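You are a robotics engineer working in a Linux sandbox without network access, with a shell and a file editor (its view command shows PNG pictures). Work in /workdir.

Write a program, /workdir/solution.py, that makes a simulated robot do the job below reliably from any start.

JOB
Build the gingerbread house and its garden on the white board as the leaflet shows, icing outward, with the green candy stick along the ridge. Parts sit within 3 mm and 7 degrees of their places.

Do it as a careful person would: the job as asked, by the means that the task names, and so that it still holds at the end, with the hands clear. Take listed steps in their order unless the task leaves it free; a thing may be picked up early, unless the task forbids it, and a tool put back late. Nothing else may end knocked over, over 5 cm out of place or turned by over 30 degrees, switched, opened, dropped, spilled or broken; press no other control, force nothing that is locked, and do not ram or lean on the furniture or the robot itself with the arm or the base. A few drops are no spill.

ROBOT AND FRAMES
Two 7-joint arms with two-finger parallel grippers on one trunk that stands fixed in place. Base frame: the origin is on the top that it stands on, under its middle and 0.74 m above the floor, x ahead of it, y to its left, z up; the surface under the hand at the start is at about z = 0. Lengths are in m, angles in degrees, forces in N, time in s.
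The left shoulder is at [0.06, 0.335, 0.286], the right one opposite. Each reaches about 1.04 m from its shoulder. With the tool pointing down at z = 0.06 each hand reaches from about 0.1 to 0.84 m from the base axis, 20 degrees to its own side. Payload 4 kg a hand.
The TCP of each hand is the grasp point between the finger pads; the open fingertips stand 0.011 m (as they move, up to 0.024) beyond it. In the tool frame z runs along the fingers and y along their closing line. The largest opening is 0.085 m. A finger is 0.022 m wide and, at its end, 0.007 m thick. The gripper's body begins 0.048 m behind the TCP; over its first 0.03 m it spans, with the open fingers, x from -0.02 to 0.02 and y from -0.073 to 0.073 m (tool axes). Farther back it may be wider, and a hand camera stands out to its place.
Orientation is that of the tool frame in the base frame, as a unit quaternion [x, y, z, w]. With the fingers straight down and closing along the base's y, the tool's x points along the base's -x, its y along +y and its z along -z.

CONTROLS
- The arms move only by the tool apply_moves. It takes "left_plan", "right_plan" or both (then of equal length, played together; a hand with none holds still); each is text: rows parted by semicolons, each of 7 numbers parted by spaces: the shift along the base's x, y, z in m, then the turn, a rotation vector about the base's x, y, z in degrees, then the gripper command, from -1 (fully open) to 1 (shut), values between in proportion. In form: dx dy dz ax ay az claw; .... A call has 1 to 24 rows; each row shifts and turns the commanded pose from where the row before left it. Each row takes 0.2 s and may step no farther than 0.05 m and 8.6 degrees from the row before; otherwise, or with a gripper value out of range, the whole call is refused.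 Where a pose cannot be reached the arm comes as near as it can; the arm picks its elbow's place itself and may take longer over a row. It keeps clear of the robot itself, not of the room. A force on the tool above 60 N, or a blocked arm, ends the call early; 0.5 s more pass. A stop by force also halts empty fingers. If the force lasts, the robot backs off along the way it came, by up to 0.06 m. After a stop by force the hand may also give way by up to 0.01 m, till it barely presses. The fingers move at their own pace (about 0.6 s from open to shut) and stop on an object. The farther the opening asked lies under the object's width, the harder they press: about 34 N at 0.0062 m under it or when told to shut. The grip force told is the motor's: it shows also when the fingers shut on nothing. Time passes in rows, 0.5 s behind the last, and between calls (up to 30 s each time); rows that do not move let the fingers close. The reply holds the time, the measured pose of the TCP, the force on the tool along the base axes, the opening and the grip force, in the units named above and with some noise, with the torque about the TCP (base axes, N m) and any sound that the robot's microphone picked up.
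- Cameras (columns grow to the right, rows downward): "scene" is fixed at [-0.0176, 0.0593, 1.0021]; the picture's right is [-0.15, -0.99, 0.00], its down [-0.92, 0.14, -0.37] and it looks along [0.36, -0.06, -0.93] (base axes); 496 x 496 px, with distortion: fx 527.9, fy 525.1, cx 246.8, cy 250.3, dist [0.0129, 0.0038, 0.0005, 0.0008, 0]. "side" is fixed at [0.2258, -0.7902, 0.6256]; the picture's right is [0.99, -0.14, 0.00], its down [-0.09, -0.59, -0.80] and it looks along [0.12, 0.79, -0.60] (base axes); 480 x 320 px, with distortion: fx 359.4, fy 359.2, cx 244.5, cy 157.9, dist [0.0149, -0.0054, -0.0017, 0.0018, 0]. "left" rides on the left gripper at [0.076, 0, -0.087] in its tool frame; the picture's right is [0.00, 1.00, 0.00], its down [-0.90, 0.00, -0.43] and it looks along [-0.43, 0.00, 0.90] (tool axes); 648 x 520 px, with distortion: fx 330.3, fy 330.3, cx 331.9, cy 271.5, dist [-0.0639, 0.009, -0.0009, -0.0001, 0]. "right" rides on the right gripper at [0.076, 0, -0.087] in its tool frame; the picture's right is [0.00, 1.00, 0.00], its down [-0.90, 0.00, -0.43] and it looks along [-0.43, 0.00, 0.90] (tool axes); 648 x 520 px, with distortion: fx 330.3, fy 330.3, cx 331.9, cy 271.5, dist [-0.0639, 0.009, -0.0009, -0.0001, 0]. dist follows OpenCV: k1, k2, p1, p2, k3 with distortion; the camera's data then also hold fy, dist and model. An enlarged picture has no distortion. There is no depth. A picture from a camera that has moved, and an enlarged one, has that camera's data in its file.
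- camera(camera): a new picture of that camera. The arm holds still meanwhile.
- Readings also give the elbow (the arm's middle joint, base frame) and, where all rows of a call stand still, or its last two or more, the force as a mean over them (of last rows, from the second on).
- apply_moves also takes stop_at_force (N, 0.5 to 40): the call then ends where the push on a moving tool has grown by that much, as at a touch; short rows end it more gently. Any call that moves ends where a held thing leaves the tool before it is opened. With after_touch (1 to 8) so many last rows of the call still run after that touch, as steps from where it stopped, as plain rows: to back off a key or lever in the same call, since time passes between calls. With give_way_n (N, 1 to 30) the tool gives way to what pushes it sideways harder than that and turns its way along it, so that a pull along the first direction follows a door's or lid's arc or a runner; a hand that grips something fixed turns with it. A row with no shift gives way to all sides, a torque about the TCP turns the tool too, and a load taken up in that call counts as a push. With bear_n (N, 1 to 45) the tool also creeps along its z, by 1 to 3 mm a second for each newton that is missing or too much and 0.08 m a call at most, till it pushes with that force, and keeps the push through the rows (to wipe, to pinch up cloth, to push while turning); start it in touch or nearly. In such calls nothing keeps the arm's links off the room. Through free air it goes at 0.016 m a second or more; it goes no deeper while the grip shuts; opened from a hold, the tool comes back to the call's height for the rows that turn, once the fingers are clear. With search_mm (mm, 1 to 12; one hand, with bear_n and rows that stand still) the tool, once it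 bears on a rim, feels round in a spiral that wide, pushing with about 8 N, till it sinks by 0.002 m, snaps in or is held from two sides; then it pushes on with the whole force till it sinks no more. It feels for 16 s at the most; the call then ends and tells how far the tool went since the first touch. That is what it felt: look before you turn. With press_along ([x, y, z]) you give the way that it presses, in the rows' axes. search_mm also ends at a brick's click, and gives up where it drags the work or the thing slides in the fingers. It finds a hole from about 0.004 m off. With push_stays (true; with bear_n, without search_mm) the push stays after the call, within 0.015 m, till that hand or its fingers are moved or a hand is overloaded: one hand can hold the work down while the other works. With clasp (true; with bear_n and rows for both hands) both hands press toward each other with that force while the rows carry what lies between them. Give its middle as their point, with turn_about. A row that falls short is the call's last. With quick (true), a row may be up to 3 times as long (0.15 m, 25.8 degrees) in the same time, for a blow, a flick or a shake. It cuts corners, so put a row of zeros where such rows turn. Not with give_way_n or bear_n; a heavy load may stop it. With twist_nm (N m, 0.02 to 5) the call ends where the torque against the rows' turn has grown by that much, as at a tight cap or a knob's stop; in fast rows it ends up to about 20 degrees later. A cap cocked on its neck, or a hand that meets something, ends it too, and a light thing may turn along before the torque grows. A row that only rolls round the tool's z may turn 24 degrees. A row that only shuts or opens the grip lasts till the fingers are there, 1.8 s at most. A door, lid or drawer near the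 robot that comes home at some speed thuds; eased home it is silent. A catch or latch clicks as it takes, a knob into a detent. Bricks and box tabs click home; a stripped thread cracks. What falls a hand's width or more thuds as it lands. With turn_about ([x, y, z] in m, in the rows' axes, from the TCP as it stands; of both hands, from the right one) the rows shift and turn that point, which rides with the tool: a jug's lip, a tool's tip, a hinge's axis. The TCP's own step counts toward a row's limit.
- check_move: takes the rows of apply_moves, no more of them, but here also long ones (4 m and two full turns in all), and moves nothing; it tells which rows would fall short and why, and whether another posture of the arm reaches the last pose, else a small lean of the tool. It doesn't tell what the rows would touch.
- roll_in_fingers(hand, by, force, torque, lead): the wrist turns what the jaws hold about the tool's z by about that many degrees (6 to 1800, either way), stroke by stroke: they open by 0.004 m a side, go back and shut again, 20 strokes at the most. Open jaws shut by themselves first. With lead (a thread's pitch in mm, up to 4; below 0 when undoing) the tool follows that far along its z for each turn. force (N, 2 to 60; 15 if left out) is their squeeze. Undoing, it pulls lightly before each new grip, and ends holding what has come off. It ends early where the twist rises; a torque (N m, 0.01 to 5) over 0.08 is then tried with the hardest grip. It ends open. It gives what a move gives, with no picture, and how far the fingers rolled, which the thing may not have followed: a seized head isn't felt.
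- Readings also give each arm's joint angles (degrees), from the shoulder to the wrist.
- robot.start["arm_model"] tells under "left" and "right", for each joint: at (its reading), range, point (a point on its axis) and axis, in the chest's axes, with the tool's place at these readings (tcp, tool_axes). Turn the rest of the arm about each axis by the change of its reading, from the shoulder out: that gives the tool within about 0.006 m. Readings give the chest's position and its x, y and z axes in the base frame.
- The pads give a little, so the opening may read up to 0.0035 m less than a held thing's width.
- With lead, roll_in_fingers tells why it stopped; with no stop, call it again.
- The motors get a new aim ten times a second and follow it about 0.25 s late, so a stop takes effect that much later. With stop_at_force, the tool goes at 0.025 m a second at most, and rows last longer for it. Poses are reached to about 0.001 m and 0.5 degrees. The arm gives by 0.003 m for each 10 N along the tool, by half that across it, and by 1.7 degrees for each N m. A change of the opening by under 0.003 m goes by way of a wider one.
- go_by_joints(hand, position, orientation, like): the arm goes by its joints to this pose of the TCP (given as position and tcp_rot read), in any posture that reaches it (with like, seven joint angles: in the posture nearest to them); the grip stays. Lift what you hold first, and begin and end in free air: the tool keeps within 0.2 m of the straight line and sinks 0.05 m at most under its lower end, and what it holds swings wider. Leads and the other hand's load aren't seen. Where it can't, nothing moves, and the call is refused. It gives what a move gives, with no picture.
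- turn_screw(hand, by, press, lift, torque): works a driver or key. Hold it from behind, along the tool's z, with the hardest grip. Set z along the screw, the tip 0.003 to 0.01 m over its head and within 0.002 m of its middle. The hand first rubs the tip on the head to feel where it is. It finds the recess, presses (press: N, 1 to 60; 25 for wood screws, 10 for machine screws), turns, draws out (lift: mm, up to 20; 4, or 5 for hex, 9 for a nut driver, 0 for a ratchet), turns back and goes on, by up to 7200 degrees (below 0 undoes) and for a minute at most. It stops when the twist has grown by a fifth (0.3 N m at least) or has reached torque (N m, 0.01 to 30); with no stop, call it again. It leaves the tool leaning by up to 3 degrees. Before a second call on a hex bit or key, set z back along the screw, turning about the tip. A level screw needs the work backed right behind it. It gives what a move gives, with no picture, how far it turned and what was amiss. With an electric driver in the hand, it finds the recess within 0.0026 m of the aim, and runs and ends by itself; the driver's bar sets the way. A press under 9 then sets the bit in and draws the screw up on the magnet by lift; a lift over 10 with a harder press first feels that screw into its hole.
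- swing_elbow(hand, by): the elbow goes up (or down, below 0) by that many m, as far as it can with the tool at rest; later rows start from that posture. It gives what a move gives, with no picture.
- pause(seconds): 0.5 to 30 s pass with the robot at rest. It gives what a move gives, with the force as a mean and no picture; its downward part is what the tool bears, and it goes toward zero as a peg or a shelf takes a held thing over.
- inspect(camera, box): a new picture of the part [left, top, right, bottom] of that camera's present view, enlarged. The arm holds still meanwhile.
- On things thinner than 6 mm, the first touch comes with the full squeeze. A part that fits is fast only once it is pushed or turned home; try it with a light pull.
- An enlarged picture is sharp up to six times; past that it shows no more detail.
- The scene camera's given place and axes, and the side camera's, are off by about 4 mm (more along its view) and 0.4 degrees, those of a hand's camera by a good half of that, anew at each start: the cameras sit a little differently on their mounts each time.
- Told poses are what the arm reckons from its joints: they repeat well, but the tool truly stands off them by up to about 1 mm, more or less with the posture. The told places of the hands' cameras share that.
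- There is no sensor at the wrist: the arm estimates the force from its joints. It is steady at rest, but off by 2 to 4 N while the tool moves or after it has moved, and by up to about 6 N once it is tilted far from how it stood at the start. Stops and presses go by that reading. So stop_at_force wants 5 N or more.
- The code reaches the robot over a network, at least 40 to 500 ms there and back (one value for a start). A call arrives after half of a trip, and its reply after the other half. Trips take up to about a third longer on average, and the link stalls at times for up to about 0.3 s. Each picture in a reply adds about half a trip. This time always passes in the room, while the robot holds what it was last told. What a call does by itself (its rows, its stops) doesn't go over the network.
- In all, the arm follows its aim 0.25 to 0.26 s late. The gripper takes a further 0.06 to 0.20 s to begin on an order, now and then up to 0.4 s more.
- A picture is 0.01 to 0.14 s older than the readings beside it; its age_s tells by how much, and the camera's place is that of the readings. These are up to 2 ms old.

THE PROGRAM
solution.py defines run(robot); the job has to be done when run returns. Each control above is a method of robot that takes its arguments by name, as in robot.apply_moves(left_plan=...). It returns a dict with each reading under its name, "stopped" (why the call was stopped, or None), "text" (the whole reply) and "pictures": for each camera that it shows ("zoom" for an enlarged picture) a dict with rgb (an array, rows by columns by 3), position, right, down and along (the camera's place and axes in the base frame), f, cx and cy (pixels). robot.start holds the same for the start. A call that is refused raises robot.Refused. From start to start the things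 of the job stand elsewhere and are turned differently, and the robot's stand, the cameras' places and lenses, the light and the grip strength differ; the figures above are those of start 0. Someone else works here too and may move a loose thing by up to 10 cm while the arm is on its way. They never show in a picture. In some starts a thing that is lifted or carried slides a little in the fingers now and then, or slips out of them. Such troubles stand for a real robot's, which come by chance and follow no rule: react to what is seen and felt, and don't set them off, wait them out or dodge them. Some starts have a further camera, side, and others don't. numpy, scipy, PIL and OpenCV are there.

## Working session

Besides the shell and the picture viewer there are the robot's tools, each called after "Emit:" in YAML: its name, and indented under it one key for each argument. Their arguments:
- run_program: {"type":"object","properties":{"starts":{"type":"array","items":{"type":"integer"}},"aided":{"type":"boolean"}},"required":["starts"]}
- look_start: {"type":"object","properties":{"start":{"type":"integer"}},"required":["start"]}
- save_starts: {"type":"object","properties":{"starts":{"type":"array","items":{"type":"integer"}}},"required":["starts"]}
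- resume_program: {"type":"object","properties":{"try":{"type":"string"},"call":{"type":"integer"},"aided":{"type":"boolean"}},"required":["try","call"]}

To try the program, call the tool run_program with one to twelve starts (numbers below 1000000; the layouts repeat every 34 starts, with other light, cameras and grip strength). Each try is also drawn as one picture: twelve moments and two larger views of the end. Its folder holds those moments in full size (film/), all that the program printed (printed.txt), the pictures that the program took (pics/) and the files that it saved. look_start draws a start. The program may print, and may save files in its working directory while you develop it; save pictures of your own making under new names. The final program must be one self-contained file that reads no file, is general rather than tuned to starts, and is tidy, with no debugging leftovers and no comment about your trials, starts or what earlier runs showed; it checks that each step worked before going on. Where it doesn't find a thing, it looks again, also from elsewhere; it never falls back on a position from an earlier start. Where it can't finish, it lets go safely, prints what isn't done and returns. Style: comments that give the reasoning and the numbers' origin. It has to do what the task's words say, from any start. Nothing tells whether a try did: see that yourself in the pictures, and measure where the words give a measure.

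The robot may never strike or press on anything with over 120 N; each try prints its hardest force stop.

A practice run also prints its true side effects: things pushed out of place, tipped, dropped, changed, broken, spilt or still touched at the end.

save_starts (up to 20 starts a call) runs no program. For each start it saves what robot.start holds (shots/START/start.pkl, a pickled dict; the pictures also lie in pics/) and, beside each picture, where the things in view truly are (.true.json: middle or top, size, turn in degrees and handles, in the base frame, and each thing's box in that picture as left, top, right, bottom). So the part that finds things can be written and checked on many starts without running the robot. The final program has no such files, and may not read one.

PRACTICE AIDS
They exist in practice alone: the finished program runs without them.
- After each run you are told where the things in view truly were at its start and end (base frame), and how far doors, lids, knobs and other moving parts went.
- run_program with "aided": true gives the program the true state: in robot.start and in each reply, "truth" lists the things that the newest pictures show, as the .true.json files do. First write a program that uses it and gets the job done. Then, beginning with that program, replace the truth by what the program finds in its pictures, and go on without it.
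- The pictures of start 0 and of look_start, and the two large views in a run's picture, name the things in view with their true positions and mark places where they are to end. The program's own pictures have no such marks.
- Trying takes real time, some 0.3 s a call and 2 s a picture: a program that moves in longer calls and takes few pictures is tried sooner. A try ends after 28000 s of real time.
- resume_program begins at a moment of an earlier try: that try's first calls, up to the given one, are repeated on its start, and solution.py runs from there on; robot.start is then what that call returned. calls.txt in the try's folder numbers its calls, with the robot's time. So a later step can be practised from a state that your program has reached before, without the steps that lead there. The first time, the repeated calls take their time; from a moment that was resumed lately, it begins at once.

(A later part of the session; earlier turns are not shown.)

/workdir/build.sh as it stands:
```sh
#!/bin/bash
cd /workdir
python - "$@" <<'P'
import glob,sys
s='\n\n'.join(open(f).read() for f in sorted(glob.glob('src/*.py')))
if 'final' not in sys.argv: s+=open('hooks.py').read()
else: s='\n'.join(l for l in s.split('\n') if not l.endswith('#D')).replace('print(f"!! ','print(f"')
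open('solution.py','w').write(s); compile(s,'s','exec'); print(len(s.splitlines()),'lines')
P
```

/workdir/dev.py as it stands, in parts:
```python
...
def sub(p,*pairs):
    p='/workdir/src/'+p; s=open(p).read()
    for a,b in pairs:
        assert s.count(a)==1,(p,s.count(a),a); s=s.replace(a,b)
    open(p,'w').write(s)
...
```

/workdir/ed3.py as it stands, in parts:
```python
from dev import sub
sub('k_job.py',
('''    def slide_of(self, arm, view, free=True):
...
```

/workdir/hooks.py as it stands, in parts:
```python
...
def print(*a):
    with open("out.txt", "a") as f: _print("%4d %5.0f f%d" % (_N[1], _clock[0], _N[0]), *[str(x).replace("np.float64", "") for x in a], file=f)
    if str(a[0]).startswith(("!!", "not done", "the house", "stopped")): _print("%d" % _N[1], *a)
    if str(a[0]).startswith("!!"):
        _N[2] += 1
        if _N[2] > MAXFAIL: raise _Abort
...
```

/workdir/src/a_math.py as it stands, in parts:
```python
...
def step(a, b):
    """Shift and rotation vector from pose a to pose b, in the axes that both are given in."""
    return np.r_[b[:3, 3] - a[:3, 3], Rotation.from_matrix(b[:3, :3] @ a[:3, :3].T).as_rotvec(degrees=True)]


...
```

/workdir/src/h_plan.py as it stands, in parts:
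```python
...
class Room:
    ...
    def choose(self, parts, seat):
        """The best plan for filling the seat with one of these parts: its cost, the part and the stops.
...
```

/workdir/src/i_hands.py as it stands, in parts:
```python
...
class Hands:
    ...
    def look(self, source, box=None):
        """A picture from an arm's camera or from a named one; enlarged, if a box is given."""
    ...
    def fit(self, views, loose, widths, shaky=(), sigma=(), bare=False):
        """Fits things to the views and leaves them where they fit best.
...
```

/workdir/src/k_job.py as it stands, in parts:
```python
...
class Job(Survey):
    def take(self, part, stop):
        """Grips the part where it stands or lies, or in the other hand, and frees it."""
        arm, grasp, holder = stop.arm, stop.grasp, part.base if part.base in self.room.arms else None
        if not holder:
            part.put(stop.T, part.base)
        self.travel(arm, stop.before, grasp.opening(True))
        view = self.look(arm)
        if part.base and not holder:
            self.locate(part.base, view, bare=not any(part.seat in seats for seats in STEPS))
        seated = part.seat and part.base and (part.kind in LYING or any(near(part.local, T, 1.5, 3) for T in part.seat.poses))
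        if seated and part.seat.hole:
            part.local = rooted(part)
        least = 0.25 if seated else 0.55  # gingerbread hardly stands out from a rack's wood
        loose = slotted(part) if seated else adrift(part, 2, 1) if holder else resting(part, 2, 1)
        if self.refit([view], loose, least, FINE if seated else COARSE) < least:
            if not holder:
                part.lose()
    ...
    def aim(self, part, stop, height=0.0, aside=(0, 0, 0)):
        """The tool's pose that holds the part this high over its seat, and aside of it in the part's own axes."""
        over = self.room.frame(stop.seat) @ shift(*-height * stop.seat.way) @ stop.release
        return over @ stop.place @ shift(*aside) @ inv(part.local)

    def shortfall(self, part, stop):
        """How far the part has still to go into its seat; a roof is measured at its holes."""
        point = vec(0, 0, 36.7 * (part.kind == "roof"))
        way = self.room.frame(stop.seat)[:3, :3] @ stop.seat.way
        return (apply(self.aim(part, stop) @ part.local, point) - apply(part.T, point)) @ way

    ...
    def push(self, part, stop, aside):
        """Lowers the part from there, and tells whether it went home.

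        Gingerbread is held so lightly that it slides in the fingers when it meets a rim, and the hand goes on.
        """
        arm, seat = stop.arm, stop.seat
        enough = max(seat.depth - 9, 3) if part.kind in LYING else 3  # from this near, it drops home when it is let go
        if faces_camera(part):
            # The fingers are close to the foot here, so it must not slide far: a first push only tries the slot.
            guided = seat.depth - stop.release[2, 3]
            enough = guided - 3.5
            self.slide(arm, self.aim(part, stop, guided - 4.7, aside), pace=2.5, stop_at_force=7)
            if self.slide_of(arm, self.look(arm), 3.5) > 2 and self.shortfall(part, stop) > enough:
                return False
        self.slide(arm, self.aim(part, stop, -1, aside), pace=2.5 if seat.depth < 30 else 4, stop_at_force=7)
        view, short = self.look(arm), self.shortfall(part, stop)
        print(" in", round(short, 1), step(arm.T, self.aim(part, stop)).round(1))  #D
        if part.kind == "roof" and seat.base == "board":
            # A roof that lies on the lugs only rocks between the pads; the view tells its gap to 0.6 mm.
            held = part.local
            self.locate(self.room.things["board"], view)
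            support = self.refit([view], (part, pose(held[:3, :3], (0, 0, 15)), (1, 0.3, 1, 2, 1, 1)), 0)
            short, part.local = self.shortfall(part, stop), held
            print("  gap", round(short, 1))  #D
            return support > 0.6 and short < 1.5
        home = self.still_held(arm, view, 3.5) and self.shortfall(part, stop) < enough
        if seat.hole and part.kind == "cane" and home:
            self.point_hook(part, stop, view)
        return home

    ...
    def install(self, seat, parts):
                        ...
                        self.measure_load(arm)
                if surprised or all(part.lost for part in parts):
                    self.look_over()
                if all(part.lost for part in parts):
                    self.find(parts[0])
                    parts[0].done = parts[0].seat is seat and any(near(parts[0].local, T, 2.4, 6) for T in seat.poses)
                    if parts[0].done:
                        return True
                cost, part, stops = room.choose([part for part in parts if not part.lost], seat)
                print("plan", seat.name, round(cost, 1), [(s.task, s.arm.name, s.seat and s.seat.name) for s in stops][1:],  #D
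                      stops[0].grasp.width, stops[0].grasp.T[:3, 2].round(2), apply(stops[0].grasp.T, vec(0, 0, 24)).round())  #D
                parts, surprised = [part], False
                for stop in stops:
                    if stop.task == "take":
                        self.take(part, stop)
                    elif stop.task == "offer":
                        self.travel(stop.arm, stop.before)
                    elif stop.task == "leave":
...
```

```bash
cd /workdir && cat src/j_survey.py
```

```text
# ---------------------------------------------------------------- finding the things

def standing(thing, spread):
    """A thing on the table, for fit: it may be off by spread mm. The arm errs by 0.5 mm and 0.1 degrees."""
    return thing, thing.local, (spread, spread, 0.6, 0.1, 0.1, spread / 4)


def adrift(part, distance, angle):
    """A part that may be off in any direction."""
    return part, part.local @ shift(*part.shape.middle), (distance,) * 3 + (angle,) * 3


def resting(part, distance, angle):
    """A part that lies on something: it may be off along that, but not into it."""
    return part, shift(*apply(part.local, part.shape.middle)), (distance, distance, 0.4, 0.5, 0.5, angle)


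def slotted(part):
    """A part in a slot or hole: 0.5 mm of play lets it shift and lean a little."""
    if part.kind in LYING and abs(part.T[2, 2]) < 0.7:  # nothing holds the stick lengthwise on the ridge
        return part, part.local @ shift(*part.shape.middle), (0.5, 0.5, 2.0, 0.5, 0.5, 0)
    if part.kind in LYING:
        return part, part.local, (0.4, 0.4, 0.2, 2.0, 2.0, 8.0 * (part.kind == "cane"))
    return part, part.local, (0.4, 0.4, 0.5 if part.kind == "roof" else 0.1, 1.0, 0.1, 0.5)


def rooted(part):
    """The pose of candy in a hole, with its foot at the bottom of that; the pictures only show its top well."""
    foot = part.seat.poses[0][:3, 3]
    lean = np.cross(part.local[:3, 2], unit(apply(part.local, vec(0, 0, 65)) - foot))
    return pose((turn(*np.degrees(lean)) @ part.local)[:3, :3], foot)


def gripped(part, distance, angle):
    """A part between the pads: it can slide along them and turn about their closing line. Held by its
    narrow or round sides, it can also rock."""
    closing = np.abs(part.local[1, :3])
    rocking = 0.15 if part.base.held_width < 20 else max(3.0, 0.7 * angle * (part.kind in LYING))
    return (part, pose(part.local[:3, :3], (0, 0, 15)),
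            np.r_[0.15 + distance * (1 - closing), rocking + angle * closing])


def outline_points(thing):
    """A dozen points on a thing, to tell how much of it is in sight."""
    corners = thing.shape.corners
    return apply(thing.T, corners[np.linspace(0, len(corners) - 1, 12).astype(int)])


def over(base, points, margin=0):
    """Whether points are over the board or a rack."""
    return (np.abs(apply(inv(base.T), points)[..., :2]) < base.shape.corners.max(0)[:2] + margin).all(-1)


def settled(part, T, heights):
    """The pose in which the part lies flat at one of these heights, if that is what T was measured as; else T."""
    T, middle = level(T) if part.kind in ROUND and abs(T[2, 2]) < 0.7 else T, shift(*part.shape.middle)
    for lying, height in itertools.product(LYING.get(part.kind, FLAT), heights):
        ground = T @ inv(lying)
        rest = flat(*ground[:2, 3], yaw_of(ground), height) @ lying
        if near(rest @ middle, T @ middle, 3, 6):
            return rest
    return T


OBLIQUE = (-45, -30, -15, 45, 60, 75)  # tilts of the hand that give a view from 30 to 60 degrees off the vertical


class Survey(Hands):

    def search(self, view):
        pole = [(vec(-15 - 0.14 * z, 0, z), 70 if z < 120 else 25) for z in range(40, 700, 15)]
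        return Search(view, pole + [s for arm in self.room.arms if arm is not view.arm for s in arm.spheres()])

    def spot(self, search, thing, last=None):
        """Puts the thing where it fits the picture best, and tells how well; 1 is enough to be sure of it.

        If its last pose is given, it is looked for within the 10 cm by which someone may have moved it.
        """
        leaflet, found = thing.kind == "leaflet", [(0.0, thing.T)]

        def allowed(places):
            yaw = np.radians(places[:, 2])
            normals = np.c_[0.866 * np.sin(yaw), -0.866 * np.cos(yaw), np.full(len(yaw), 0.5)]
            seen = (unit(search.view.T[:3, 3] - places * (1, 1, 0)) * normals).sum(1) > (0.45 if leaflet else -1)
            if last is None:
                return seen
            return seen & (np.linalg.norm(places[:, :2] - last[:2, 3], axis=1) < 140) & (np.cos(yaw - np.radians(yaw_of(last))) > 0.3)

        for score, place in search.best(thing, self.room.on(thing), allowed):
            thing.put(flat(*place, REST_HEIGHT[thing.kind]))
            support = self.fit([search.view], [standing(thing, 20)], (5, 5, 3, 2, 1)).support()[0]
            found.append((score + 0.5 * support if leaflet else (score + 2 * support) / 2.3, thing.T))
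        merit, T = max(found, key=lambda item: item[0])
        thing.put(T)
        return merit

    def overviews(self, distance):
        """Pictures of the table, for as long as more are wanted: the scene camera's, then the hands' from above."""
        for arm in sorted(self.room.arms, key=lambda arm: arm.T[2, 3]):
            if arm.T[2, 3] < 220 and self.reaches(arm, [arm.T, shift(z=70) @ arm.T]):
                self.slide(arm, shift(z=70) @ arm.T)
            self.park(arm)
        yield self.look("scene")
        for x, y in ((420, 0), (300, 350), (300, -350), (120, 150), (120, -150)):
            try:
                yield self.visit(self.room.arms, vec((x, y, 0)), distance, without=self.room.known())
            except NoWay as trouble:
                print(trouble)

    def find_furniture(self):
        room, away = self.room, flat(5000, 0, 0)
        for kind in ("board", "large rack", "small rack", "leaflet"):
            room.things[kind] = thing = Thing(kind, away)
            room.parts += [Thing(part, T, thing, rack_seat(kind, part, T)) for part, T in RACK_PLACES.get(kind, [])]
        best = {thing: (0.0, away) for thing in room.things.values()}
        for view in self.overviews(560):
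            search = self.search(view)
            for thing in sorted(best, key=lambda thing: best[thing][0] < 1):
                if best[thing][0] < 1:
                    best[thing] = max(best[thing], (self.spot(search, thing), thing.T), key=lambda item: item[0])
                    thing.put(best[thing][1])
                    print("found", thing.kind, round(best[thing][0], 2), thing.T[:2, 3].round(), round(yaw_of(thing.T)))  #D
                if best[thing][0] >= 1:
                    search.cover([thing] + room.on(thing))
            if min(merit for merit, _ in best.values()) >= 1:
                return
        for thing, (merit, _) in best.items():
            if merit < 0.6:
                raise Failed(f"the {thing.kind} can't be found")

    def examine(self, arms, base):
        """Measures the board or a rack from close above. From afar, it looks much the same from both ends."""
        for _ in range(3):
            view, tries = self.visit(arms, base.T[None, :3, 3], 300, without=self.room.parts), []
            for T in spun(base.T, 2):
                base.put(T)
                tries.append((self.fit([view], [standing(base, 10)], (8, 5, 3) + FINE).support()[0], base.T))
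            print("examine", base.kind, [round(m, 2) for m, _ in tries])  #D
            support, T = max(tries, key=lambda item: item[0])
            base.put(T)
            if support > 0.65:
                return view
            self.spot(self.search(view), base)
        raise Failed(f"the {base.kind} can't be made out")

    def survey(self):
        room = self.room
        rise = {arm: max(380 - arm.T[2, 3], 0) for arm in room.arms}
        plans = [self.plan(arm, [shift(z=z) @ arm.T for z in np.linspace(0, rise[arm], 6)]) for arm in room.arms]
        self.call("apply_moves", **plans[0], **plans[1])
        self.find_furniture()
        room.unknown = []

        # Each hand looks at the board and at the nearer rack, which also tells how its camera sits.
        board, racks = room.things["board"], [room.things["large rack"], room.things["small rack"]]
        if sum(np.linalg.norm(a.chain.shoulder - r.T[:3, 3]) - np.linalg.norm(a.chain.shoulder - o.T[:3, 3])
               for a, r, o in zip(room.arms, racks, racks[::-1])) > 0:
            racks.reverse()
        for arm, rack in zip(room.arms, racks):
            views = [self.examine([arm], base) for base in (board, rack)]
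            # A hand's camera sits about 2 mm and 0.25 degrees off its told place.
            fit = self.fit(views, [standing(board, 5), standing(rack, 5)], (5, 3) + FINE, views, (2, 2, 2, 0.3, 0.3, 0.3))
            arm.mount_error = small(fit.x[-6:])
            print("calibrated", arm.name, fit.x[-6:].round(2), np.round([fit.of[board][0], fit.of[rack][0]], 2))  #D
        # What the hands have measured shows the scene camera's error, which is twice that.
        loose = [standing(base, 1) for base in [board] + racks] + [standing(room.things["leaflet"], 15)]
        told = self.scene.T
        fit = self.fit([self.scene], loose, (8, 5, 3, 2, 1), [self.scene], (5, 5, 8, 0.5, 0.5, 0.5))
        self.scene_error = self.scene.T @ inv(told)
        print("scene", fit.x[-6:].round(1), [round(fit.of[t][0], 2) for t in room.things.values()], fit.x[[0, 1, 6, 7, 12, 13, 18, 19]].round(1))  #D
        lollipop = Thing("lollipop", board.T)
        lollipop.lose()
        room.parts.append(lollipop)
        for view in self.overviews(450):
            if self.find_lollipop(lollipop, view):
                break

    def look_over(self):
        """Clears the scene camera's view, and finds again whatever of the board, racks and leaflet was moved."""
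        search, strays = self.search(next(self.overviews(0))), []
        for thing in self.room.things.values():
            old = thing.T
            staying = self.fit([search.view], [standing(thing, 4)], COARSE[1:-1]).support()[0]
            self.spot(search, thing, old)
            support = self.fit([search.view], [standing(thing, 1)], COARSE[2:-1]).support()[0]
            print("over", thing.kind, round(staying, 2), round(support, 2), np.round(apart(old, thing.T)))  #D
            if support > staying - 0.03 and not near(old, thing.T, *((25, 8) if thing.kind == "leaflet" else (9, 3))):
                strays.append(thing)
            else:
                thing.put(old)
        for thing in strays:
            if thing.kind != "leaflet":
                self.examine(self.room.arms, thing)

    def locate(self, base, view, bare=False):
        """Measures the board or a rack anew in a hand's view; the arms' errors differ by 3 mm between postures.

        The parts on it help to find it, but lean a little; its openings are best measured bare.
        """
        if self.refit([view], standing(base, 3), 0.7, COARSE) < 0.7:
            raise Failed(f"the {base.kind} isn't where it was")
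        if bare:
            self.refit([view], standing(base, 1), 0.7, FINE[1:], bare=True)

    def align(self, view, base, bare=False):
        """Corrects the view's pose by the board or rack in it, so that it can be used together with others."""
        before = base.local
        self.refit([view], (base, before, (2.5, 2.5, 2, 0.3, 0.3, 0.6)), 0.6, COARSE)
        if bare:
            self.refit([view], standing(base, 1), 0.7, FINE[1:], bare=True)
        correction, base.local = before @ inv(base.local), before
        view.T, view.tool = correction @ view.T, correction @ view.tool
        return view

    def find_lollipop(self, part, view):
        """Finds the yellow head, on the table or on a rack, and then the white stick that leaves it."""
        search = self.search(view)
        for pixel, area in search.blobs("yellow")[:3]:
            base = next((t for t in self.room.bases() if over(t, view.on_level(pixel, t.T[2, 3] + 13))), None)
            head = view.on_level(pixel, 13 + (base.T[2, 3] if base else 0))
            if not 0.1 < area / (np.pi * (13 * view.f / apply(inv(view.T), head)[2]) ** 2) < 1.6:
                continue
            if view.f / apply(inv(view.T), head)[2] < 1:
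                return self.find_lollipop(part, self.closer(view, head, 110))
            poses = [shift(*head) @ turn(z=yaw) @ turn(y=-tilt) @ shift(z=-67)
                     for tilt in (81, 180) for yaw in range(0, 360, 3)]
            stick = grid([0], [0], range(2, 50, 3))
            along = np.array([apply(T, stick) for T in poses])
            sideways = unit(np.cross(along[:, -1] - along[:, 0], along[:, 0] - view.T[:3, 3]))[:, None]
            light = [np.log(view.colours(view.project(along + d * sideways))[..., 2] + 8) for d in (0, -6, 6)]
            ridge = (light[0] - np.maximum(light[1], light[2])).clip(-0.1, 0.3).mean(1)
            part.put(poses[ridge.argmax()])
            fit = self.fit([view], [(part, shift(*head), (3, 3, 1, 2, 2, 3))], (3, 1.5, 0.8, 0.5))
            print("lollipop", head.round(), ridge.max().round(2), part.T[:3, 2].round(2), fit.x.round(1), np.round(fit.of[part], 2))  #D
            if fit.of[part][0] > 0.5:
                part.lost = False
                return True
        return False

    def strays(self, view):
        room = self.room
        bodies = [(thing.shape, thing.T) for thing in room.known()] + [(room.backdrop, np.eye(4))]
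        if view.arm:
            bodies += [(shape(view.width), view.tool) for shape in (finger_pads, finger_bodies)]
        return Strays(self.search(view), bodies)

    def two_views(self, centre, distance, base):
        """Pictures of a spot from above and from some 45 degrees off that."""
        points, tilts = centre + grid((-15, 15), (-15, 15), (5,)), OBLIQUE + (0, 15, 30)
        first = self.visit(self.room.arms, points, distance, tilts, liking=lambda sight: -sight[:, 2] ** 3)
        way = unit(centre - first.T[:3, 3])
        second = self.visit(self.room.arms, points, distance, tilts,
                            liking=lambda sight: (4 - 4 * sight @ way).clip(0, 1) * (-1.4 * sight[:, 2]).clip(0, 1))
        return [self.align(view, base) for view in (first, second)]

    def face_up(self, part, view):
        """A plate has the same outline from both sides; the icing tells which one is seen.

        The door's is red: the log of red over green is about 1.3 there, and 0.45 on gingerbread.
        """
        middle = part.shape.middle
        points = apply(part.T, middle + grid(np.linspace(-0.5, 0.5, 25), [0], np.linspace(-0.4, 0.4, 25)) * 2 * middle[2])
        logs = np.log(view.colours(view.project(points)[None])[0] + 8)
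        red, brown = logs[:, 0] - logs[:, 1], logs[:, 0] - logs[:, 2]
        iced = (red > 0.85).mean() > 0.2 if part.kind == "door" else (brown < 0.6 * np.percentile(brown, 70)).mean() > 0.03
        if iced != (apply(inv(part.T), view.T[:3, 3])[1] < 0):
            part.local = part.local @ turn(z=180)

    def likeliest(self, part, views, poses, distance, angle, depth=2):
        """Fits the part from each of these poses; gives the best result's support, and its pose.

        It can't reach more than depth into the table, the board or a rack.
        """
        tries = []
        for T in poses:
            part.put(T)
            self.fit(views, [adrift(part, distance, angle)], COARSE[:3])
            share, length = self.fit(views, [adrift(part, 1, 2)], FINE[1:]).of[part]
            points = apply(part.T, part.shape.corners)
            ground = np.max([base.T[2, 3] * over(base, points, -4) for base in self.room.bases()], 0)
            sunk = max((ground - points[:, 2]).max() - depth, 0)
            tries.append((share * min(length / (3 * part.shape.radius), 1) - sunk / 30, part.T))
        print(" tries", part.kind, np.round([s for s, _ in tries], 2))  #D
        return max(tries, key=lambda item: item[0], default=(0.0, part.T))

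    def pose_in(self, part, views, centre, base):
        """The pose of a lost part near centre that these views support best, with that support."""
        room, middle = self.room, shift(*part.shape.middle)
        # It may stand in an opening, where hardly any bare ground shows behind it; else its silhouette tells its pose.
        standing_up = [room.frame(seat) @ T for seat, T in room.openings_near(part, centre)]
        outlined = [part.T] if np.linalg.norm(apply(part.T, part.shape.middle) - centre) < 15 else []
        for T in silhouettes([self.strays(view) for view in views], part.shape, centre)[1]:
            if not any(near(T @ middle, other @ middle, 3, 8) for other in standing_up + outlined):
                outlined += spun(T, 2 if part.kind == "door" else 1)
        support, T = self.likeliest(part, views, standing_up, 3, 6, 20)
        best = max((support + 0.03, T), self.likeliest(part, views, outlined, 3, 6), key=lambda item: item[0])
        if 0.45 < best[0] < 0.93:
            # Some of it fits. Most things end up lying flat, so all ways to do that are tried about there.
            x, y, z = apply(best[1], part.shape.middle)
            ground = base.T[2, 3] * (z > 15 and over(base, vec(x, y, z)))
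            lying = [turn(z=yaw) @ T for T in LYING.get(part.kind, FLAT) for yaw in range(0, 360, 24)]
            lying = [shift(*(x, y, ground) - apply(T, part.shape.middle) * (1, 1, 0)) @ T for T in lying]
            best = max(best, self.likeliest(part, views, lying, 7, 6), key=lambda item: item[0])
        return best

    def make_out(self, part, centre):
        """Measures a lost part near centre, and tells whether it is there."""
        room, last, middle = self.room, part.T, shift(*part.shape.middle)
        base = min(room.bases(), key=lambda thing: np.linalg.norm(thing.T[:3, 3] - centre))
        views = self.two_views(centre, 170 + part.shape.radius, base)
        part.lost = False
        support, T = self.pose_in(part, views, centre, base)
        print(" made out", part.kind, round(support, 2), T[:3, 3].round(), T[2, :3].round(2))  #D
        if support < 0.75:
            part.put(last)
            part.lose()
            return False

        part.put(settled(part, T, (0, base.T[2, 3])), base if over(base, apply(T, part.shape.middle), 20) else None)
        if part.kind in ("wall", "door gable", "window gable", "roof", "door"):
            self.face_up(part, max(views, key=lambda view: abs(unit(apply(inv(T @ middle), view.T[:3, 3]))[1])))
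        for seat, place in sorted(room.openings_near(part, centre), key=lambda item: apart(room.frame(item[0]) @ item[1], part.T)[1] // 20):
            local = inv(room.frame(seat)) @ part.T
            error = (local - place)[:3, 3]
            if (np.linalg.norm(np.cross(error, seat.way)) < 3 and -3 < -error @ seat.way < seat.depth
                    and local[:3, 2] @ place[:3, 2] > 0.98):
                part.local = place if part.kind not in LYING and near(local, place, 2, 5) else local
                part.base, part.seat = room.things[seat.base], seat
                break
        return True

    def find(self, part):
        """Looks for a lost part: around its last place, in the openings there, and then all over the table."""
        last, tried = apply(part.T, part.shape.middle), []
        nearby = self.closer(self.scene, last * (1, 1, 0), 250)
        for view in itertools.chain([nearby], self.overviews(450)):
            strays = self.strays(view)
            places = [place for place in strays.places(part.shape) if place[0] > -40]  # no hand gets behind the post
            places = sorted(places, key=lambda place: np.linalg.norm(place - last))[:6]
            rated = [(silhouettes([strays], part.shape, place)[0][0] + np.linalg.norm(place - last) / 500, place) for place in places]
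            if view is nearby:  # it may have dropped straight into an opening, or lie hidden beside the house
                rated.append((1.2, last) if self.room.openings_near(part, last) else (2.5, vec(*last[:2], 30)))
            if part.kind == "lollipop" and self.find_lollipop(part, view):
                rated.append((0, apply(part.T, part.shape.middle)))
                part.lose()
            print(" strays", [(round(m, 1), p.round()) for m, p in rated])  #D
            for misfit, place in sorted(rated, key=lambda item: item[0])[:3]:
                if misfit < 3 and all(np.linalg.norm(place - other) > 25 for other in tried):
                    tried.append(place)
                    try:
                        if self.make_out(part, place):
                            return
                    except NoWay as trouble:
                        print(f"looking for the {part.kind}: {trouble}")
        raise NoWay("it can't be found")
```

```bash
cd /workdir && python - <<'P'
from dev import *
sub('k_job.py',
 ('''        view, short = self.look(arm), self.shortfall(part, stop)
        print(" in", round(short, 1), step(arm.T, self.aim(part, stop)).round(1))  #D
''','''        view = self.look(arm)
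        print(" in", round(self.shortfall(part, stop), 1), step(arm.T, self.aim(part, stop)).round(1))  #D
'''),
 ('cost, part, stops = room.choose(','_, part, stops = room.choose('),
 ('print("plan", seat.name, round(cost, 1), ','print("plan", seat.name, '))
sub('j_survey.py',
 ('        fit = self.fit([self.scene], loose, (8, 5, 3, 2, 1), [self.scene], (5, 5, 8, 0.5, 0.5, 0.5))','        self.fit([self.scene], loose, (8, 5, 3, 2, 1), [self.scene], (5, 5, 8, 0.5, 0.5, 0.5))'),
 ('''        print("scene", fit.x[-6:].round(1), [round(fit.of[t][0], 2) for t in room.things.values()], fit.x[[0, 1, 6, 7, 12, 13, 18, 19]].round(1))  #D
''',''))
P
./build.sh final; cat src/h_plan.py
```

```text
2677 lines
# ---------------------------------------------------------------- planning

HANDS_APART = 12
BACK = 60  # the fingers come in, and leave, straight along their own axis over this distance


class Arm:
    """What is known of one arm: its model, its last readings and what it holds."""

    def __init__(self, name, start):
        chest = pose(np.array(start["chest axes"]).T, 1000 * np.array(start["chest position"]))
        self.name, self.chain, self.load = name, Chain(start["arm_model"][name], chest), None
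        self.mount_error, self.bias, self.pictures = np.eye(4), np.zeros(3), 0
        self.claw, self.held_width, self.held_grip = -1.0, 0.0, 0.0
        self.read(start)
        self.trail = [self.q]  # the postures by which it came; they lead back out of a tight corner
        x, y, z = self.chain.shoulder
        self.column = [span((x, y, 0), (x, y, z), 50), span((x, y, z), (x, y, z), 68)]
        # Parked, the hand hangs on the far side of its shoulder, above everything on the table.
        out = flat(x, y, 100 * np.sign(y)) @ shift(280, 0, 450)
        postures, _ = self.chain.postures(np.array([out @ turn(z=a) @ DOWN for a in range(0, 360, 10)]), (0,))
        self.parked = postures[np.abs(postures[:, [0, 2, 4, 6]]).sum(1).argmin()]

    def read(self, reply):
        def value(key):
            return np.array(reply[f"{self.name}_{key}"], float)
        self.T = pose(Rotation.from_quat(value("tcp_rot")).as_matrix(), 1000 * value("position") + self.bias)
        self.q, self.width, self.force = value("joint angles"), 1000 * float(value("gripper_width")), value("ft_force")
        self.grip = float(value("grasp_force"))

    def follow(self, camera):
        """The told TCP and the told camera can disagree by 2 mm. All is measured by the camera, so that counts."""
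        tool, self.pictures = camera @ inv(HAND_CAMERA), self.pictures + 1
        self.bias += (tool - self.T)[:3, 3] / min(self.pictures, 4)
        self.T = tool

    def is_parked(self):
        return near(self.T, self.chain.forward(self.parked)[0][0], 20, 10)

    def resting(self):
        """Its posture while the other arm works. The robot picks the elbow's place itself, so that is read if it can be."""
        return self.q if self.is_parked() else self.parked

    def body(self, q, width, load=None):
        """The solids of the gripper, its load and the two long links, and their poses in each posture."""
        T, points, axes = self.chain.forward(q)
        hand = gripper_boxes(width) + (load.boxes(load.local) if load else [])
        links = [span((0, -20, -self.chain.upper + 170), (0, 20, 0), 60), span((0, -12, 0), (0, 12, self.chain.fore), 55)]
        solids = Solids(hand + links)
        elbows = np.tile(np.eye(4), (len(T), 2, 1, 1))
        along = unit(np.diff(points[:, [1, 3, 5]], axis=1))
        hinge = np.broadcast_to(axes[:, 3:4], along.shape)
        elbows[..., :3, :] = np.stack([np.cross(hinge, along), hinge, along, np.broadcast_to(points[:, 3:4], along.shape)], 3)
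        return solids, np.concatenate([T[:, None] @ solids.T[:-2], elbows @ solids.T[-2:]], 1)

    def boxes(self, q, margin=20):
        """The arm as the other one has to see it; the robot itself keeps some 20 mm between the two."""
        solids, frames = self.body(q, self.width, self.load)
        return list(zip(frames[0], solids.half, solids.radius + margin))

    def spheres(self):
        """Balls along the arm, to tell where it hides the table from a camera."""
        points = self.chain.forward(self.q)[1][0]
        joints = [points[1] * (1, 1, 0), points[1], points[3], points[5], apply(self.T, vec(0, 0, -40))]
        return [(centre, 62) for a, b in zip(joints, joints[1:]) for centre in np.linspace(a, b, 14)]

    def gaps(self, q, fixed, width, load=None):
        solids, frames = self.body(q, width, load)
        return solids.gaps(frames, fixed)

    def easiest(self, tools, count):
        """Up to count postures for each of the tool poses, with the number of the pose that each reaches."""
        q, index = self.chain.postures(tools)
        order = np.lexsort((self.strain(q), index))
        order = order[np.arange(len(order)) - np.searchsorted(index[order], index[order]) < count]
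        q, fine = self.chain.refine(q[order], tools[index[order]])
        fine &= self.chain.slack(q) > 5
        return q[fine], index[order][fine]

    def strain(self, q):
        """A cost for postures near a joint's limit, with the wrist straight or behind the post, or the elbow low."""
        _, points, _ = self.chain.forward(q)
        hinge = unit(np.cross(points[:, 3] - points[:, 1], points[:, 5] - points[:, 1]))
        twisted = (np.abs(q[:, [0, 2, 4]]).max(1) - 110).clip(0) / 30 + (60 - points[:, 5, 0]).clip(0) / 100
        return ((20 - self.chain.slack(q)).clip(0) ** 2 / 100 + (25 - np.abs(q[:, 5])).clip(0) / 12
                + hinge[:, 2] ** 2 + twisted)


def travel(a, b):
    """A cost for going from posture a to posture b."""
    return (np.abs(a - b) * (1, 1, 1, 1, 1, 1, 0.5)).max(-1) / 250


class Stop:
    """One arm at one pose T of a part, with its postures before and after. There it takes the part,
    offers it to the other arm, or leaves it at a seat: in the pose place on the seat's base, by this release."""

    def __init__(self, task, arm, grasp, T, cost, before, after, seat=None):
        self.task, self.arm, self.grasp, self.T, self.seat = task, arm, grasp, T, seat
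        self.place = self.release = None
        self.cost, self.before, self.after = cost, before, after


def joined(picks, plans):
    """Puts each pick before the best of the plans that begin with the same arm and grasp.

    A plan is a cost and a list of stops. The result is sorted, the cheapest first.
    """
    groups, found = {}, []
    for cost, stops in plans:
        groups.setdefault((stops[0].arm, stops[0].grasp), []).append((cost, stops[0].before, stops))
    groups = {key: [np.array(column) for column in list(zip(*group))[:2]] + [group] for key, group in groups.items()}
    for pick in picks:
        if (pick.arm, pick.grasp) in groups:
            costs, befores, group = groups[pick.arm, pick.grasp]
            costs = costs + travel(pick.after, befores) + pick.cost + pick.grasp.cost + travel(pick.arm.q, pick.before)
            found.append((costs.min(), [pick] + group[costs.argmin()][2]))
    return sorted(found, key=lambda plan: plan[0])


class Room:
    """The two arms, the things on the table and the parts of the kit."""

    def __init__(self, start):
        self.arms = [Arm(name, start) for name in HANDS]
        self.things, self.parts = {}, []
        # What the hands' cameras see of the robot behind the things.
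        self.backdrop = Shape().tube([(-15, 0), (-110, 680)], 25, "room").block((-70, -27, 0), (73, 27, 105), "room")
        for arm in self.arms:
            self.backdrop.tube([(0, 0), (0, 330)], 48, "room", shift(*arm.chain.shoulder[:2]))
        self.backdrop.finish()
        # Until the things on the table are found, they could be anywhere; the leaflet is the highest.
        self.unknown = [span((-200, -900, 0), (1100, 900, 270))]
        self.setbacks = []  # tool poses at which an arm has failed; they are liked less from then on
        self.dead_ends = []  # stops to which no free way was found, while one plan is being looked for

    def other(self, arm):
        return self.arms[arm is self.arms[0]]

    def on(self, base):
        return [part for part in self.parts if part.base is base]

    def bases(self):
        return [thing for thing in self.things.values() if thing.kind != "leaflet"]

    def known(self):
        return list(self.things.values()) + [part for part in self.parts if not part.lost]

    def furniture(self, *without):
        things = [t for t in self.known() if t not in without and t.base not in self.arms]
        robot = POST + self.arms[0].column + self.arms[1].column
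        return [TABLE] + robot + self.unknown + [box for thing in things for box in thing.boxes()]

    def frame(self, seat):
        return self.things[seat.base].T if seat.base else np.eye(4)

    def way_out(self, seat):
        """The straight step that frees a part from this seat, or from wherever it lies."""
        return -(seat.depth + HOVER) * self.frame(seat)[:3, :3] @ seat.way if seat else vec(0, 0, HOVER + 5)

    def stops(self, task, part, poses, choices, seat):
        """All ways to take a part from these poses, or to leave it there, with one of these grasps."""
        fixed, found = Solids(self.furniture(part)), []
        outs = [shift(*d) for d in np.linspace(0, self.way_out(seat), 4)]
        backs = [shift(z=-d) for d in (0, 6, 15, 30, BACK)]
        pairs = list(itertools.product(choices, poses))
        tools = np.array([T @ grasp.T for grasp, T in pairs])
        gaps = np.empty(len(pairs))
        for width in {grasp.width for grasp in choices}:
            these = np.flatnonzero([grasp.width == width for grasp, _ in pairs])
            opening = pairs[these[0]][0].opening(task == "take")
            # The open fingers end where the shut ones will, and come back as they shut.
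            sweeps = ((width, outs @ tools[these, None]), (opening, tools[these, None] @ backs))
            each = [(Solids(gripper_boxes(w)), T.reshape(-1, 1, 4, 4)) for w, T in sweeps]
            gaps[these] = np.hstack([s.gaps(T @ s.T, fixed, 7.0).reshape(len(these), -1) for s, T in each]).min(1)
        free = np.flatnonzero(gaps > 0.5)
        for arm in self.arms if len(free) else ():
            q, index = arm.easiest(tools[free], 3)
            index = free[index]
            (out, fine_out), (back, fine_back) = (arm.chain.refine(q, T, 5) for T in
                                                  (outs[-1] @ tools[index], tools[index] @ backs[-1]))
            ends = (back, q, out)
            costs = np.max([arm.strain(e) for e in ends], 0) + (4 - gaps[index]).clip(0) ** 2 / 12 + (7 - gaps[index]) / 8
            fine = fine_out & fine_back & (np.min([arm.chain.slack(e) for e in ends], 0) > 5) & (costs < 5)
            # The gripper was tried above; here it is the links' turn, and the other arm's.
            others = Solids(self.other(arm).boxes(self.other(arm).resting()))
            for e in ends:
                if fine.any():
                    solids, frames = arm.body(e[fine], 20)
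                    links = Solids(list(zip(solids.T, solids.half, solids.radius))[-2:])
                    fine[fine] = np.minimum(links.gaps(frames[:, -2:], fixed), solids.gaps(frames, others)) > 0
            for T in (T for who, T in self.setbacks if who is arm):
                costs += 2 * (np.abs((tools[index] - T)[:, :3] * (100, 100, 100, 1)).max((1, 2)) < 15)
            before, after = (back, out) if task == "take" else (out, back)
            found += [Stop(task, arm, *pairs[index[k]], costs[k], before[k], after[k], seat) for k in np.flatnonzero(fine)]
        return [stop for stop in found if self.promising(stop)]

    def promising(self, stop):
        """Whether the stop differs from all dead ends: by its arm, its place, or by 30 degrees in a joint."""
        return not any(stop.arm is end.arm and near(stop.T, end.T, 30, 180) and np.abs(stop.before - end.before).max() < 30
                       for end in self.dead_ends)

    def picks(self, part, T, choices, seat):
        poses = [T]
        if part.kind in ROUND:
            poses = spun(T, 12) if abs(T[2, 2]) > 0.7 else [level(T) @ turn(z=roll) for roll in (0, 20, -20)]
        return self.stops("take", part, poses, choices, seat)

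    def placings(self, part, seat, poses, choices):
        """Plans that consist of leaving the held part at the seat."""
        found = []
        for k, release in enumerate(seat.releases):
            over = self.frame(seat) @ release
            for stop in self.stops("leave", part, [over @ T for T in poses], choices, seat):
                stop.release, stop.place = release, inv(over) @ stop.T
                found.append((stop.cost + 1.5 * k, [stop]))
        return found

    def free_spots(self, part):
        """A spot of the table before each arm that is well clear of everything."""
        spots = np.array([shift(x, y, 0) for x, y, _ in grid(range(150, 520, 40), range(-520, 521, 40), [0])])
        room = Solids([span((0, 0, 0), (0, 0, 100))]).gaps(spots @ shift(z=50), Solids(self.furniture(part)[1:]), 150.0)
        return [spots[np.argmax(room - np.linalg.norm(spots[:, :2, 3] - (300, y), axis=1) / 4)] for y in (200, -200)]

    def spare_seats(self, part):
        """Where a part can wait to be taken anew: in a free opening or, if it is candy or has fallen, on the table."""
        seats = openings_for(part.kind)
        for spot in self.free_spots(part) if part.kind in LYING or part.astray else ():
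            poses = [T @ lying for T in spun(spot, 8) for lying in LYING.get(part.kind, FLAT)]
            seats.append(Seat("the table", part.kind, poses, 0, releases=[shift(z=2)], base=None))
        own = Solids(part.boxes(np.eye(4)))
        for seat in seats:
            others = Solids(self.furniture(part, self.things.get(seat.base))[1:])
            seat.poses = [T for T in seat.poses if own.gaps(self.frame(seat) @ T @ own.T, others)[0] > 8]
        return [seat for seat in seats if seat.poses]

    def openings_near(self, part, centre):
        """The seats, with their poses, in which the part would stand near this point."""
        seats = [seat for seats in STEPS for seat in seats if seat.kind == part.kind] + openings_for(part.kind)
        return [(seat, T) for seat in seats for T in seat.poses[:1 if part.kind in ROUND and seat.hole else None]
                if np.linalg.norm(apply(self.frame(seat) @ T, part.shape.middle) - centre) < 40]

    def regrasps(self, part, plans, choices):
        """Plans that leave the held part at a spare seat, from where one of the given plans takes it on."""
        found, needed = [], list({stops[0].grasp: None for _, stops in plans})
        for seat in self.spare_seats(part) if plans else ():
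            for T in seat.poses[:1] if part.kind in ROUND and seat.base else seat.poses:
                for rest, stops in joined(self.picks(part, self.frame(seat) @ T, needed, seat), plans)[:1]:
                    poses = seat.poses if part.kind in ROUND and seat.base else [T]
                    rest += 3 if seat.base == "board" else 1 if seat.base or part.kind in LYING else 4
                    found += [(cost + rest, first + stops) for cost, first in self.placings(part, seat, poses, choices)]
        return found

    def handovers(self, part, giver, grasp, plans):
        """Plans in which the other hand takes the part out of this one, in free air before the robot."""
        taker, found = self.other(giver), []
        plans = [plan for plan in plans if plan[1][0].arm is taker]
        best = {}
        for cost, stops in plans:
            best[stops[0].grasp] = min(best.get(stops[0].grasp, np.inf), cost + stops[0].grasp.cost)
        giving = Solids([(grasp.T @ T, half, radius) for T, half, radius in gripper_boxes(grasp.opening(False))])
        fixed = Solids(self.furniture(part))
        for second in sorted(best, key=best.get):
            taking = Solids(gripper_boxes(second.opening(True)))
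            ways = np.array([second.T @ shift(z=-d) for d in (0, 20, BACK)])
            if taking.gaps(ways[:, None] @ taking.T, giving).min() < HANDS_APART:
                continue
            # Each wrist is on its own arm's side; the pair can still turn about the line between the two.
            across = unit(second.T[:3, 2] - grasp.T[:3, 2]) * np.sign(giver.chain.shoulder[1])
            ahead = unit(np.cross(across, vec(0.3, 0.5, 0.8)))
            pair = inv(pose(np.c_[ahead, across, np.cross(ahead, across)], part.shape.middle))
            poses = np.array([flat(x, 0, yaw, 320) @ turn(y=pitch) @ pair
                              for x, yaw, pitch in grid((300, 400), (0, 30, -30), range(0, 360, 30))])
            (gives, i), (takes, j) = giver.easiest(poses @ grasp.T, 1), taker.easiest(poses @ second.T, 1)
            both, i, j = np.intersect1d(i, j, return_indices=True)
            gives, takes, poses = gives[i], takes[j], poses[both]
            backs, fine = taker.chain.refine(takes, poses @ ways[-1], 5)
            costs = giver.strain(gives) + np.maximum(taker.strain(takes), taker.strain(backs)) + 1
            for k in np.argsort(costs)[:6]:
                solids, frames = giver.body(gives[k], grasp.width)
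                obstacles = Solids(self.furniture(part) + list(zip(frames[0], solids.half, solids.radius)))
                if (fine[k] and solids.gaps(frames, fixed)[0] > 25
                        and taker.gaps(np.array([takes[k], backs[k]]), obstacles, second.width).min() > HANDS_APART):
                    offer = Stop("offer", giver, grasp, poses[k], 0, gives[k], gives[k])
                    take = Stop("take", taker, second, poses[k], costs[k], backs[k], takes[k])
                    found += [(cost, [offer] + stops) for cost, stops in joined([take], plans)]
                    break
            if len(found) == 3:
                break
        return found

    def plans(self, part, seat):
        """Ever longer plans that bring the part to the seat, as lists with the cheapest first."""
        choices = GRASPS[part.kind]
        if part.base in self.arms:
            arm, held = part.base, Grasp(inv(part.local), part.base.held_width, 0)
            starts, first = [Stop("hold", arm, held, part.T, 0, arm.q, arm.q)], [held]
        else:
            starts = self.picks(part, part.T, choices + RESCUES.get(part.kind, []) * part.astray, part.seat)
            first = list({stop.grasp: None for stop in starts})
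        if not starts:
            return
        yield joined(starts, self.placings(part, seat, seat.poses, first))
        ends = self.placings(part, seat, seat.poses, choices)
        yield joined(starts, self.regrasps(part, ends, first))
        ends += self.regrasps(part, ends, choices)
        best = {(s.arm, s.grasp): None for s in sorted(starts, key=lambda s: s.cost + s.grasp.cost)}
        handovers = filter(None, (self.handovers(part, arm, grasp, ends) for arm, grasp in best))
        yield joined(starts, sum(itertools.islice(handovers, 6), []))
        yield joined(starts, self.regrasps(part, ends, first))

    def passable(self, part, stops):
        """Whether there are free ways from each stop to the next. If not, the stop that is to blame is noted."""
        def free(start, stop, boxes):
            try:
                if stop.task == "take":
                    self.route(stop.arm, start, stop.before, stop.grasp.opening(True), None, boxes + part.boxes(stop.T))
                elif stop.task != "hold":
                    self.route(stop.arm, start, stop.before, stop.grasp.width, Thing(part.kind, inv(stop.grasp.T)), boxes)
                return True
            except Failed:
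                return False

        for last, stop in zip([None] + stops, stops):
            arm, other = stop.arm, self.other(stop.arm)
            boxes = self.furniture(part) + other.boxes(last.after if last and last.task == "offer" else other.resting())
            goes_on = last and last.arm is arm
            if not free(last.after if goes_on else arm.parked if last else arm.q, stop, boxes):
                self.dead_ends.append(last if goes_on and free(arm.parked, stop, boxes) else stop)
                return False
        return True

    def choose(self, parts, seat):
        """The best plan for filling the seat with one of these parts: its cost, the part and the stops.

        A longer plan is only looked for while the shorter ones are awkward. Plans that ran into a dead end
        may have displaced others, so the search is then made once more without those.
        """
        self.dead_ends = []
        for _ in range(2):
            options, searches = [], [(part, self.plans(part, seat)) for part in parts]
            for limit in (4, 7, 10, np.inf):
                options += [(cost, part, stops) for part, search in searches for cost, stops in next(search, [])]
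                options.sort(key=lambda option: option[0])
                while options and options[0][0] < limit and len(self.dead_ends) < 40:
                    cost, part, stops = options.pop(0)
                    if all(map(self.promising, stops)) and self.passable(part, stops):
                        return cost, part, stops
            if not self.dead_ends:
                break
        raise NoWay("no arm can take it to its place")

    def order(self, seats):
        """The seats of one step, each with the parts to choose from.

        Of two like parts, the first one can be in the way of the second, so all four ways are tried.
        """
        pairs = [(seat, [part for part in self.parts if part.kind == seat.kind]) for seat in seats]
        if len(pairs[0][1]) != 2 or any(part.done or part.lost for part in pairs[0][1]) or len(seats) < 2:
            return pairs
        options = []
        for two_seats, parts in itertools.product(*(itertools.permutations(two) for two in (seats[:2], pairs[0][1]))):
            before = parts[0].local, parts[0].base
            try:
                cost = self.choose(parts[:1], two_seats[0])[0]
                parts[0].local, parts[0].base = two_seats[0].poses[0], self.things["board"]
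                options.append((cost + self.choose(parts[1:], two_seats[1])[0], two_seats, parts))
            except Failed:
                pass
            parts[0].local, parts[0].base = before
        if options:
            _, two_seats, parts = min(options, key=lambda option: option[0])
            pairs[:2] = (two_seats[0], parts[:1]), (two_seats[1], parts)
        return pairs

    def route(self, arm, start, goal, width, load, boxes):
        """Postures to pass, in straight lines of the joints, on a way from start to goal between the boxes."""
        fixed, ends = Solids(boxes), np.array([start, goal])
        tools = arm.chain.forward(ends)[0]

        def gaps(q):
            solids, frames = arm.body(q, width, load)
            return solids.distances(frames, fixed)

        # 20 mm of room on the way; less close to an end that has less itself. Under 4 mm, that only goes for
        # the very boxes which are so near to it.
        end_gaps = gaps(ends)
        end_gaps = np.minimum(end_gaps, np.maximum(end_gaps.min(1, keepdims=True), 4))

        def free(a, b):
            q = np.linspace(a, b, int(np.abs(a - b).max() / 1.5) + 3)
            distances = np.linalg.norm(arm.chain.forward(q)[0][:, None, :3, 3] - tools[:, :3, 3], axis=2)
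            return (gaps(q) >= np.minimum((end_gaps - 1 + 0.1 * distances[..., None]).min(1), 20)).all()

        lifts = [shift(z=z) @ shift(*(-back * T[:3, 2])) @ T for T in tools
                 for z, back in ((50, 0), (110, 0), (180, 0), (0, 60), (80, 60))]
        q, good = arm.chain.refine(np.repeat(ends, 5, 0), np.array(lifts), 8)
        nodes, random = np.vstack([ends, q[good & (arm.chain.slack(q) > 3)]]), np.random.default_rng(0)
        blocked, passed = set(), set()
        for spread in (0, 20, 40, 60, 90):
            if spread:
                more = ends[0] + random.random((60, 1)) * (ends[1] - ends[0]) + random.normal(0, spread, (60, 7)) * 0.6
                more = more[(arm.chain.slack(more) > 5) & (arm.chain.forward(more)[0][:, 2, 3] < 550)]
                nodes = np.vstack([nodes, more[arm.gaps(more, fixed, width, load) > 20]]) if len(more) else nodes
            if spread == 40:
                nodes = np.vstack([nodes, arm.parked, arm.trail[-15:]])
            lengths = np.abs(nodes[:, None] - nodes).max(2) + np.linalg.norm(nodes[:, None] - nodes, axis=2) + 10
            for edge in blocked:
                lengths[edge] = lengths[edge[::-1]] = 0
            for _ in range(150):
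                before = dijkstra(lengths, indices=1, return_predecessors=True)[1]
                if before[0] < 0:
                    break
                path = [0]
                while path[-1] != 1:
                    path.append(before[path[-1]])
                for edge in zip(path, path[1:]):
                    if edge not in passed and not free(*nodes[list(edge)]):
                        blocked.add(edge)
                        lengths[edge] = lengths[edge[::-1]] = 0
                        break
                    passed.add(edge)
                else:
                    return nodes[path]
        raise NoWay(f"no free way for the {arm.name} arm")

    def viewpoints(self, arm, points, distance, tilts, liking=None, without=()):
        """Postures from which the hand's camera sees the points past its fingers, with their costs, the best first.

        liking rates the directions of sight from 0 to 1.
        """
        target, other = points.mean(0), self.other(arm)
        back = shift(*-(HAND_CAMERA[:3, 3] + distance * unit(vec(-0.25, 0, 1))))
        tools = np.array([flat(*target[:2], yaw, target[2]) @ turn(y=tilt) @ DOWN @ back
                          for yaw in range(0, 360, 20) for tilt in tilts])
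        eyes, posture = (tools @ HAND_CAMERA)[:, :3, 3], other.q if other.load else other.resting()
        # The lines of sight end a little short, so that a thing doesn't hide its own points.
        starts, ends = np.repeat(eyes, len(points), 0), np.tile(points, (len(eyes), 1))
        solids = Solids(self.furniture(*without) + other.boxes(posture, 0))
        hidden = solids.crossed(starts, ends + (300 if self.unknown else 12) * unit(starts - ends))
        merits = (1 - hidden.reshape(len(eyes), -1).mean(1)) * (liking(unit(target - eyes)) if liking else 1)
        q, index = arm.easiest(tools, 2)
        if not len(q):
            return []
        fine = arm.gaps(q, Solids(self.furniture() + other.boxes(posture)), 60, arm.load) > 25
        costs = arm.strain(q) + travel(arm.q, q) + 6 * (1 - merits[index])
        return [(costs[k], q[k]) for k in np.argsort(costs) if fine[k]]

    def showings(self, arm, camera):
        """Postures in which a fixed camera sees the arm's load and the back of one finger, the best first."""
        eye, tools, other = camera.T[:3, 3], [], self.other(arm)
        for point in grid((250, 350, 450), range(-200, 301, 100), (330, 420)):
            x, y, z = unit(eye - point)
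            yaw, rise = np.degrees((np.arctan2(y, x), np.arcsin(z)))
            tools += [flat(*point[:2], yaw + swing - 90, point[2]) @ turn(x=rise - 28) @ turn(y=lean) @ DOWN @ turn(z=flip)
                      for swing, lean, flip in grid((0, 25, -25), (0, 25, -25), (0, 180))]
        points = np.vstack([apply(arm.load.local, arm.load.shape.corners[::9]), (0, 0, finger_tip(arm.width))])
        tools = np.array([T for T in tools if camera.inside(camera.project(apply(T, points)), 20).all()])
        q, index = arm.easiest(tools, 1)
        fine = arm.gaps(q, Solids(self.furniture() + other.boxes(other.resting())), arm.width, arm.load) > 25
        q, index = q[fine], index[fine]
        solids, frames = arm.body(q, arm.width)
        costs, things = arm.strain(q) + travel(arm.q, q), Solids(self.furniture()[1:])
        for k, T in enumerate(tools[index]):
            # Nothing should hide the load, and the plain table should be behind it.
            body, shown = Solids([box for box in zip(frames[k], solids.half, solids.radius) if box[2] > 1]), apply(T, points)
            costs[k] += 8 * body.crossed(np.tile(eye, (len(points), 1)), shown).mean()
            costs[k] += 3 * things.crossed(shown, camera.on_level(camera.project(shown), 0)).mean()
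        return q[np.argsort(costs)]


def level(T):
    """The same lying round part, rolled about its axis so that its x points upward."""
    y = unit(np.cross(T[:3, 2], (0, 0, 1)))
    return pose(np.c_[np.cross(y, T[:3, 2]), y, T[:3, 2]], T[:3, 3])
```

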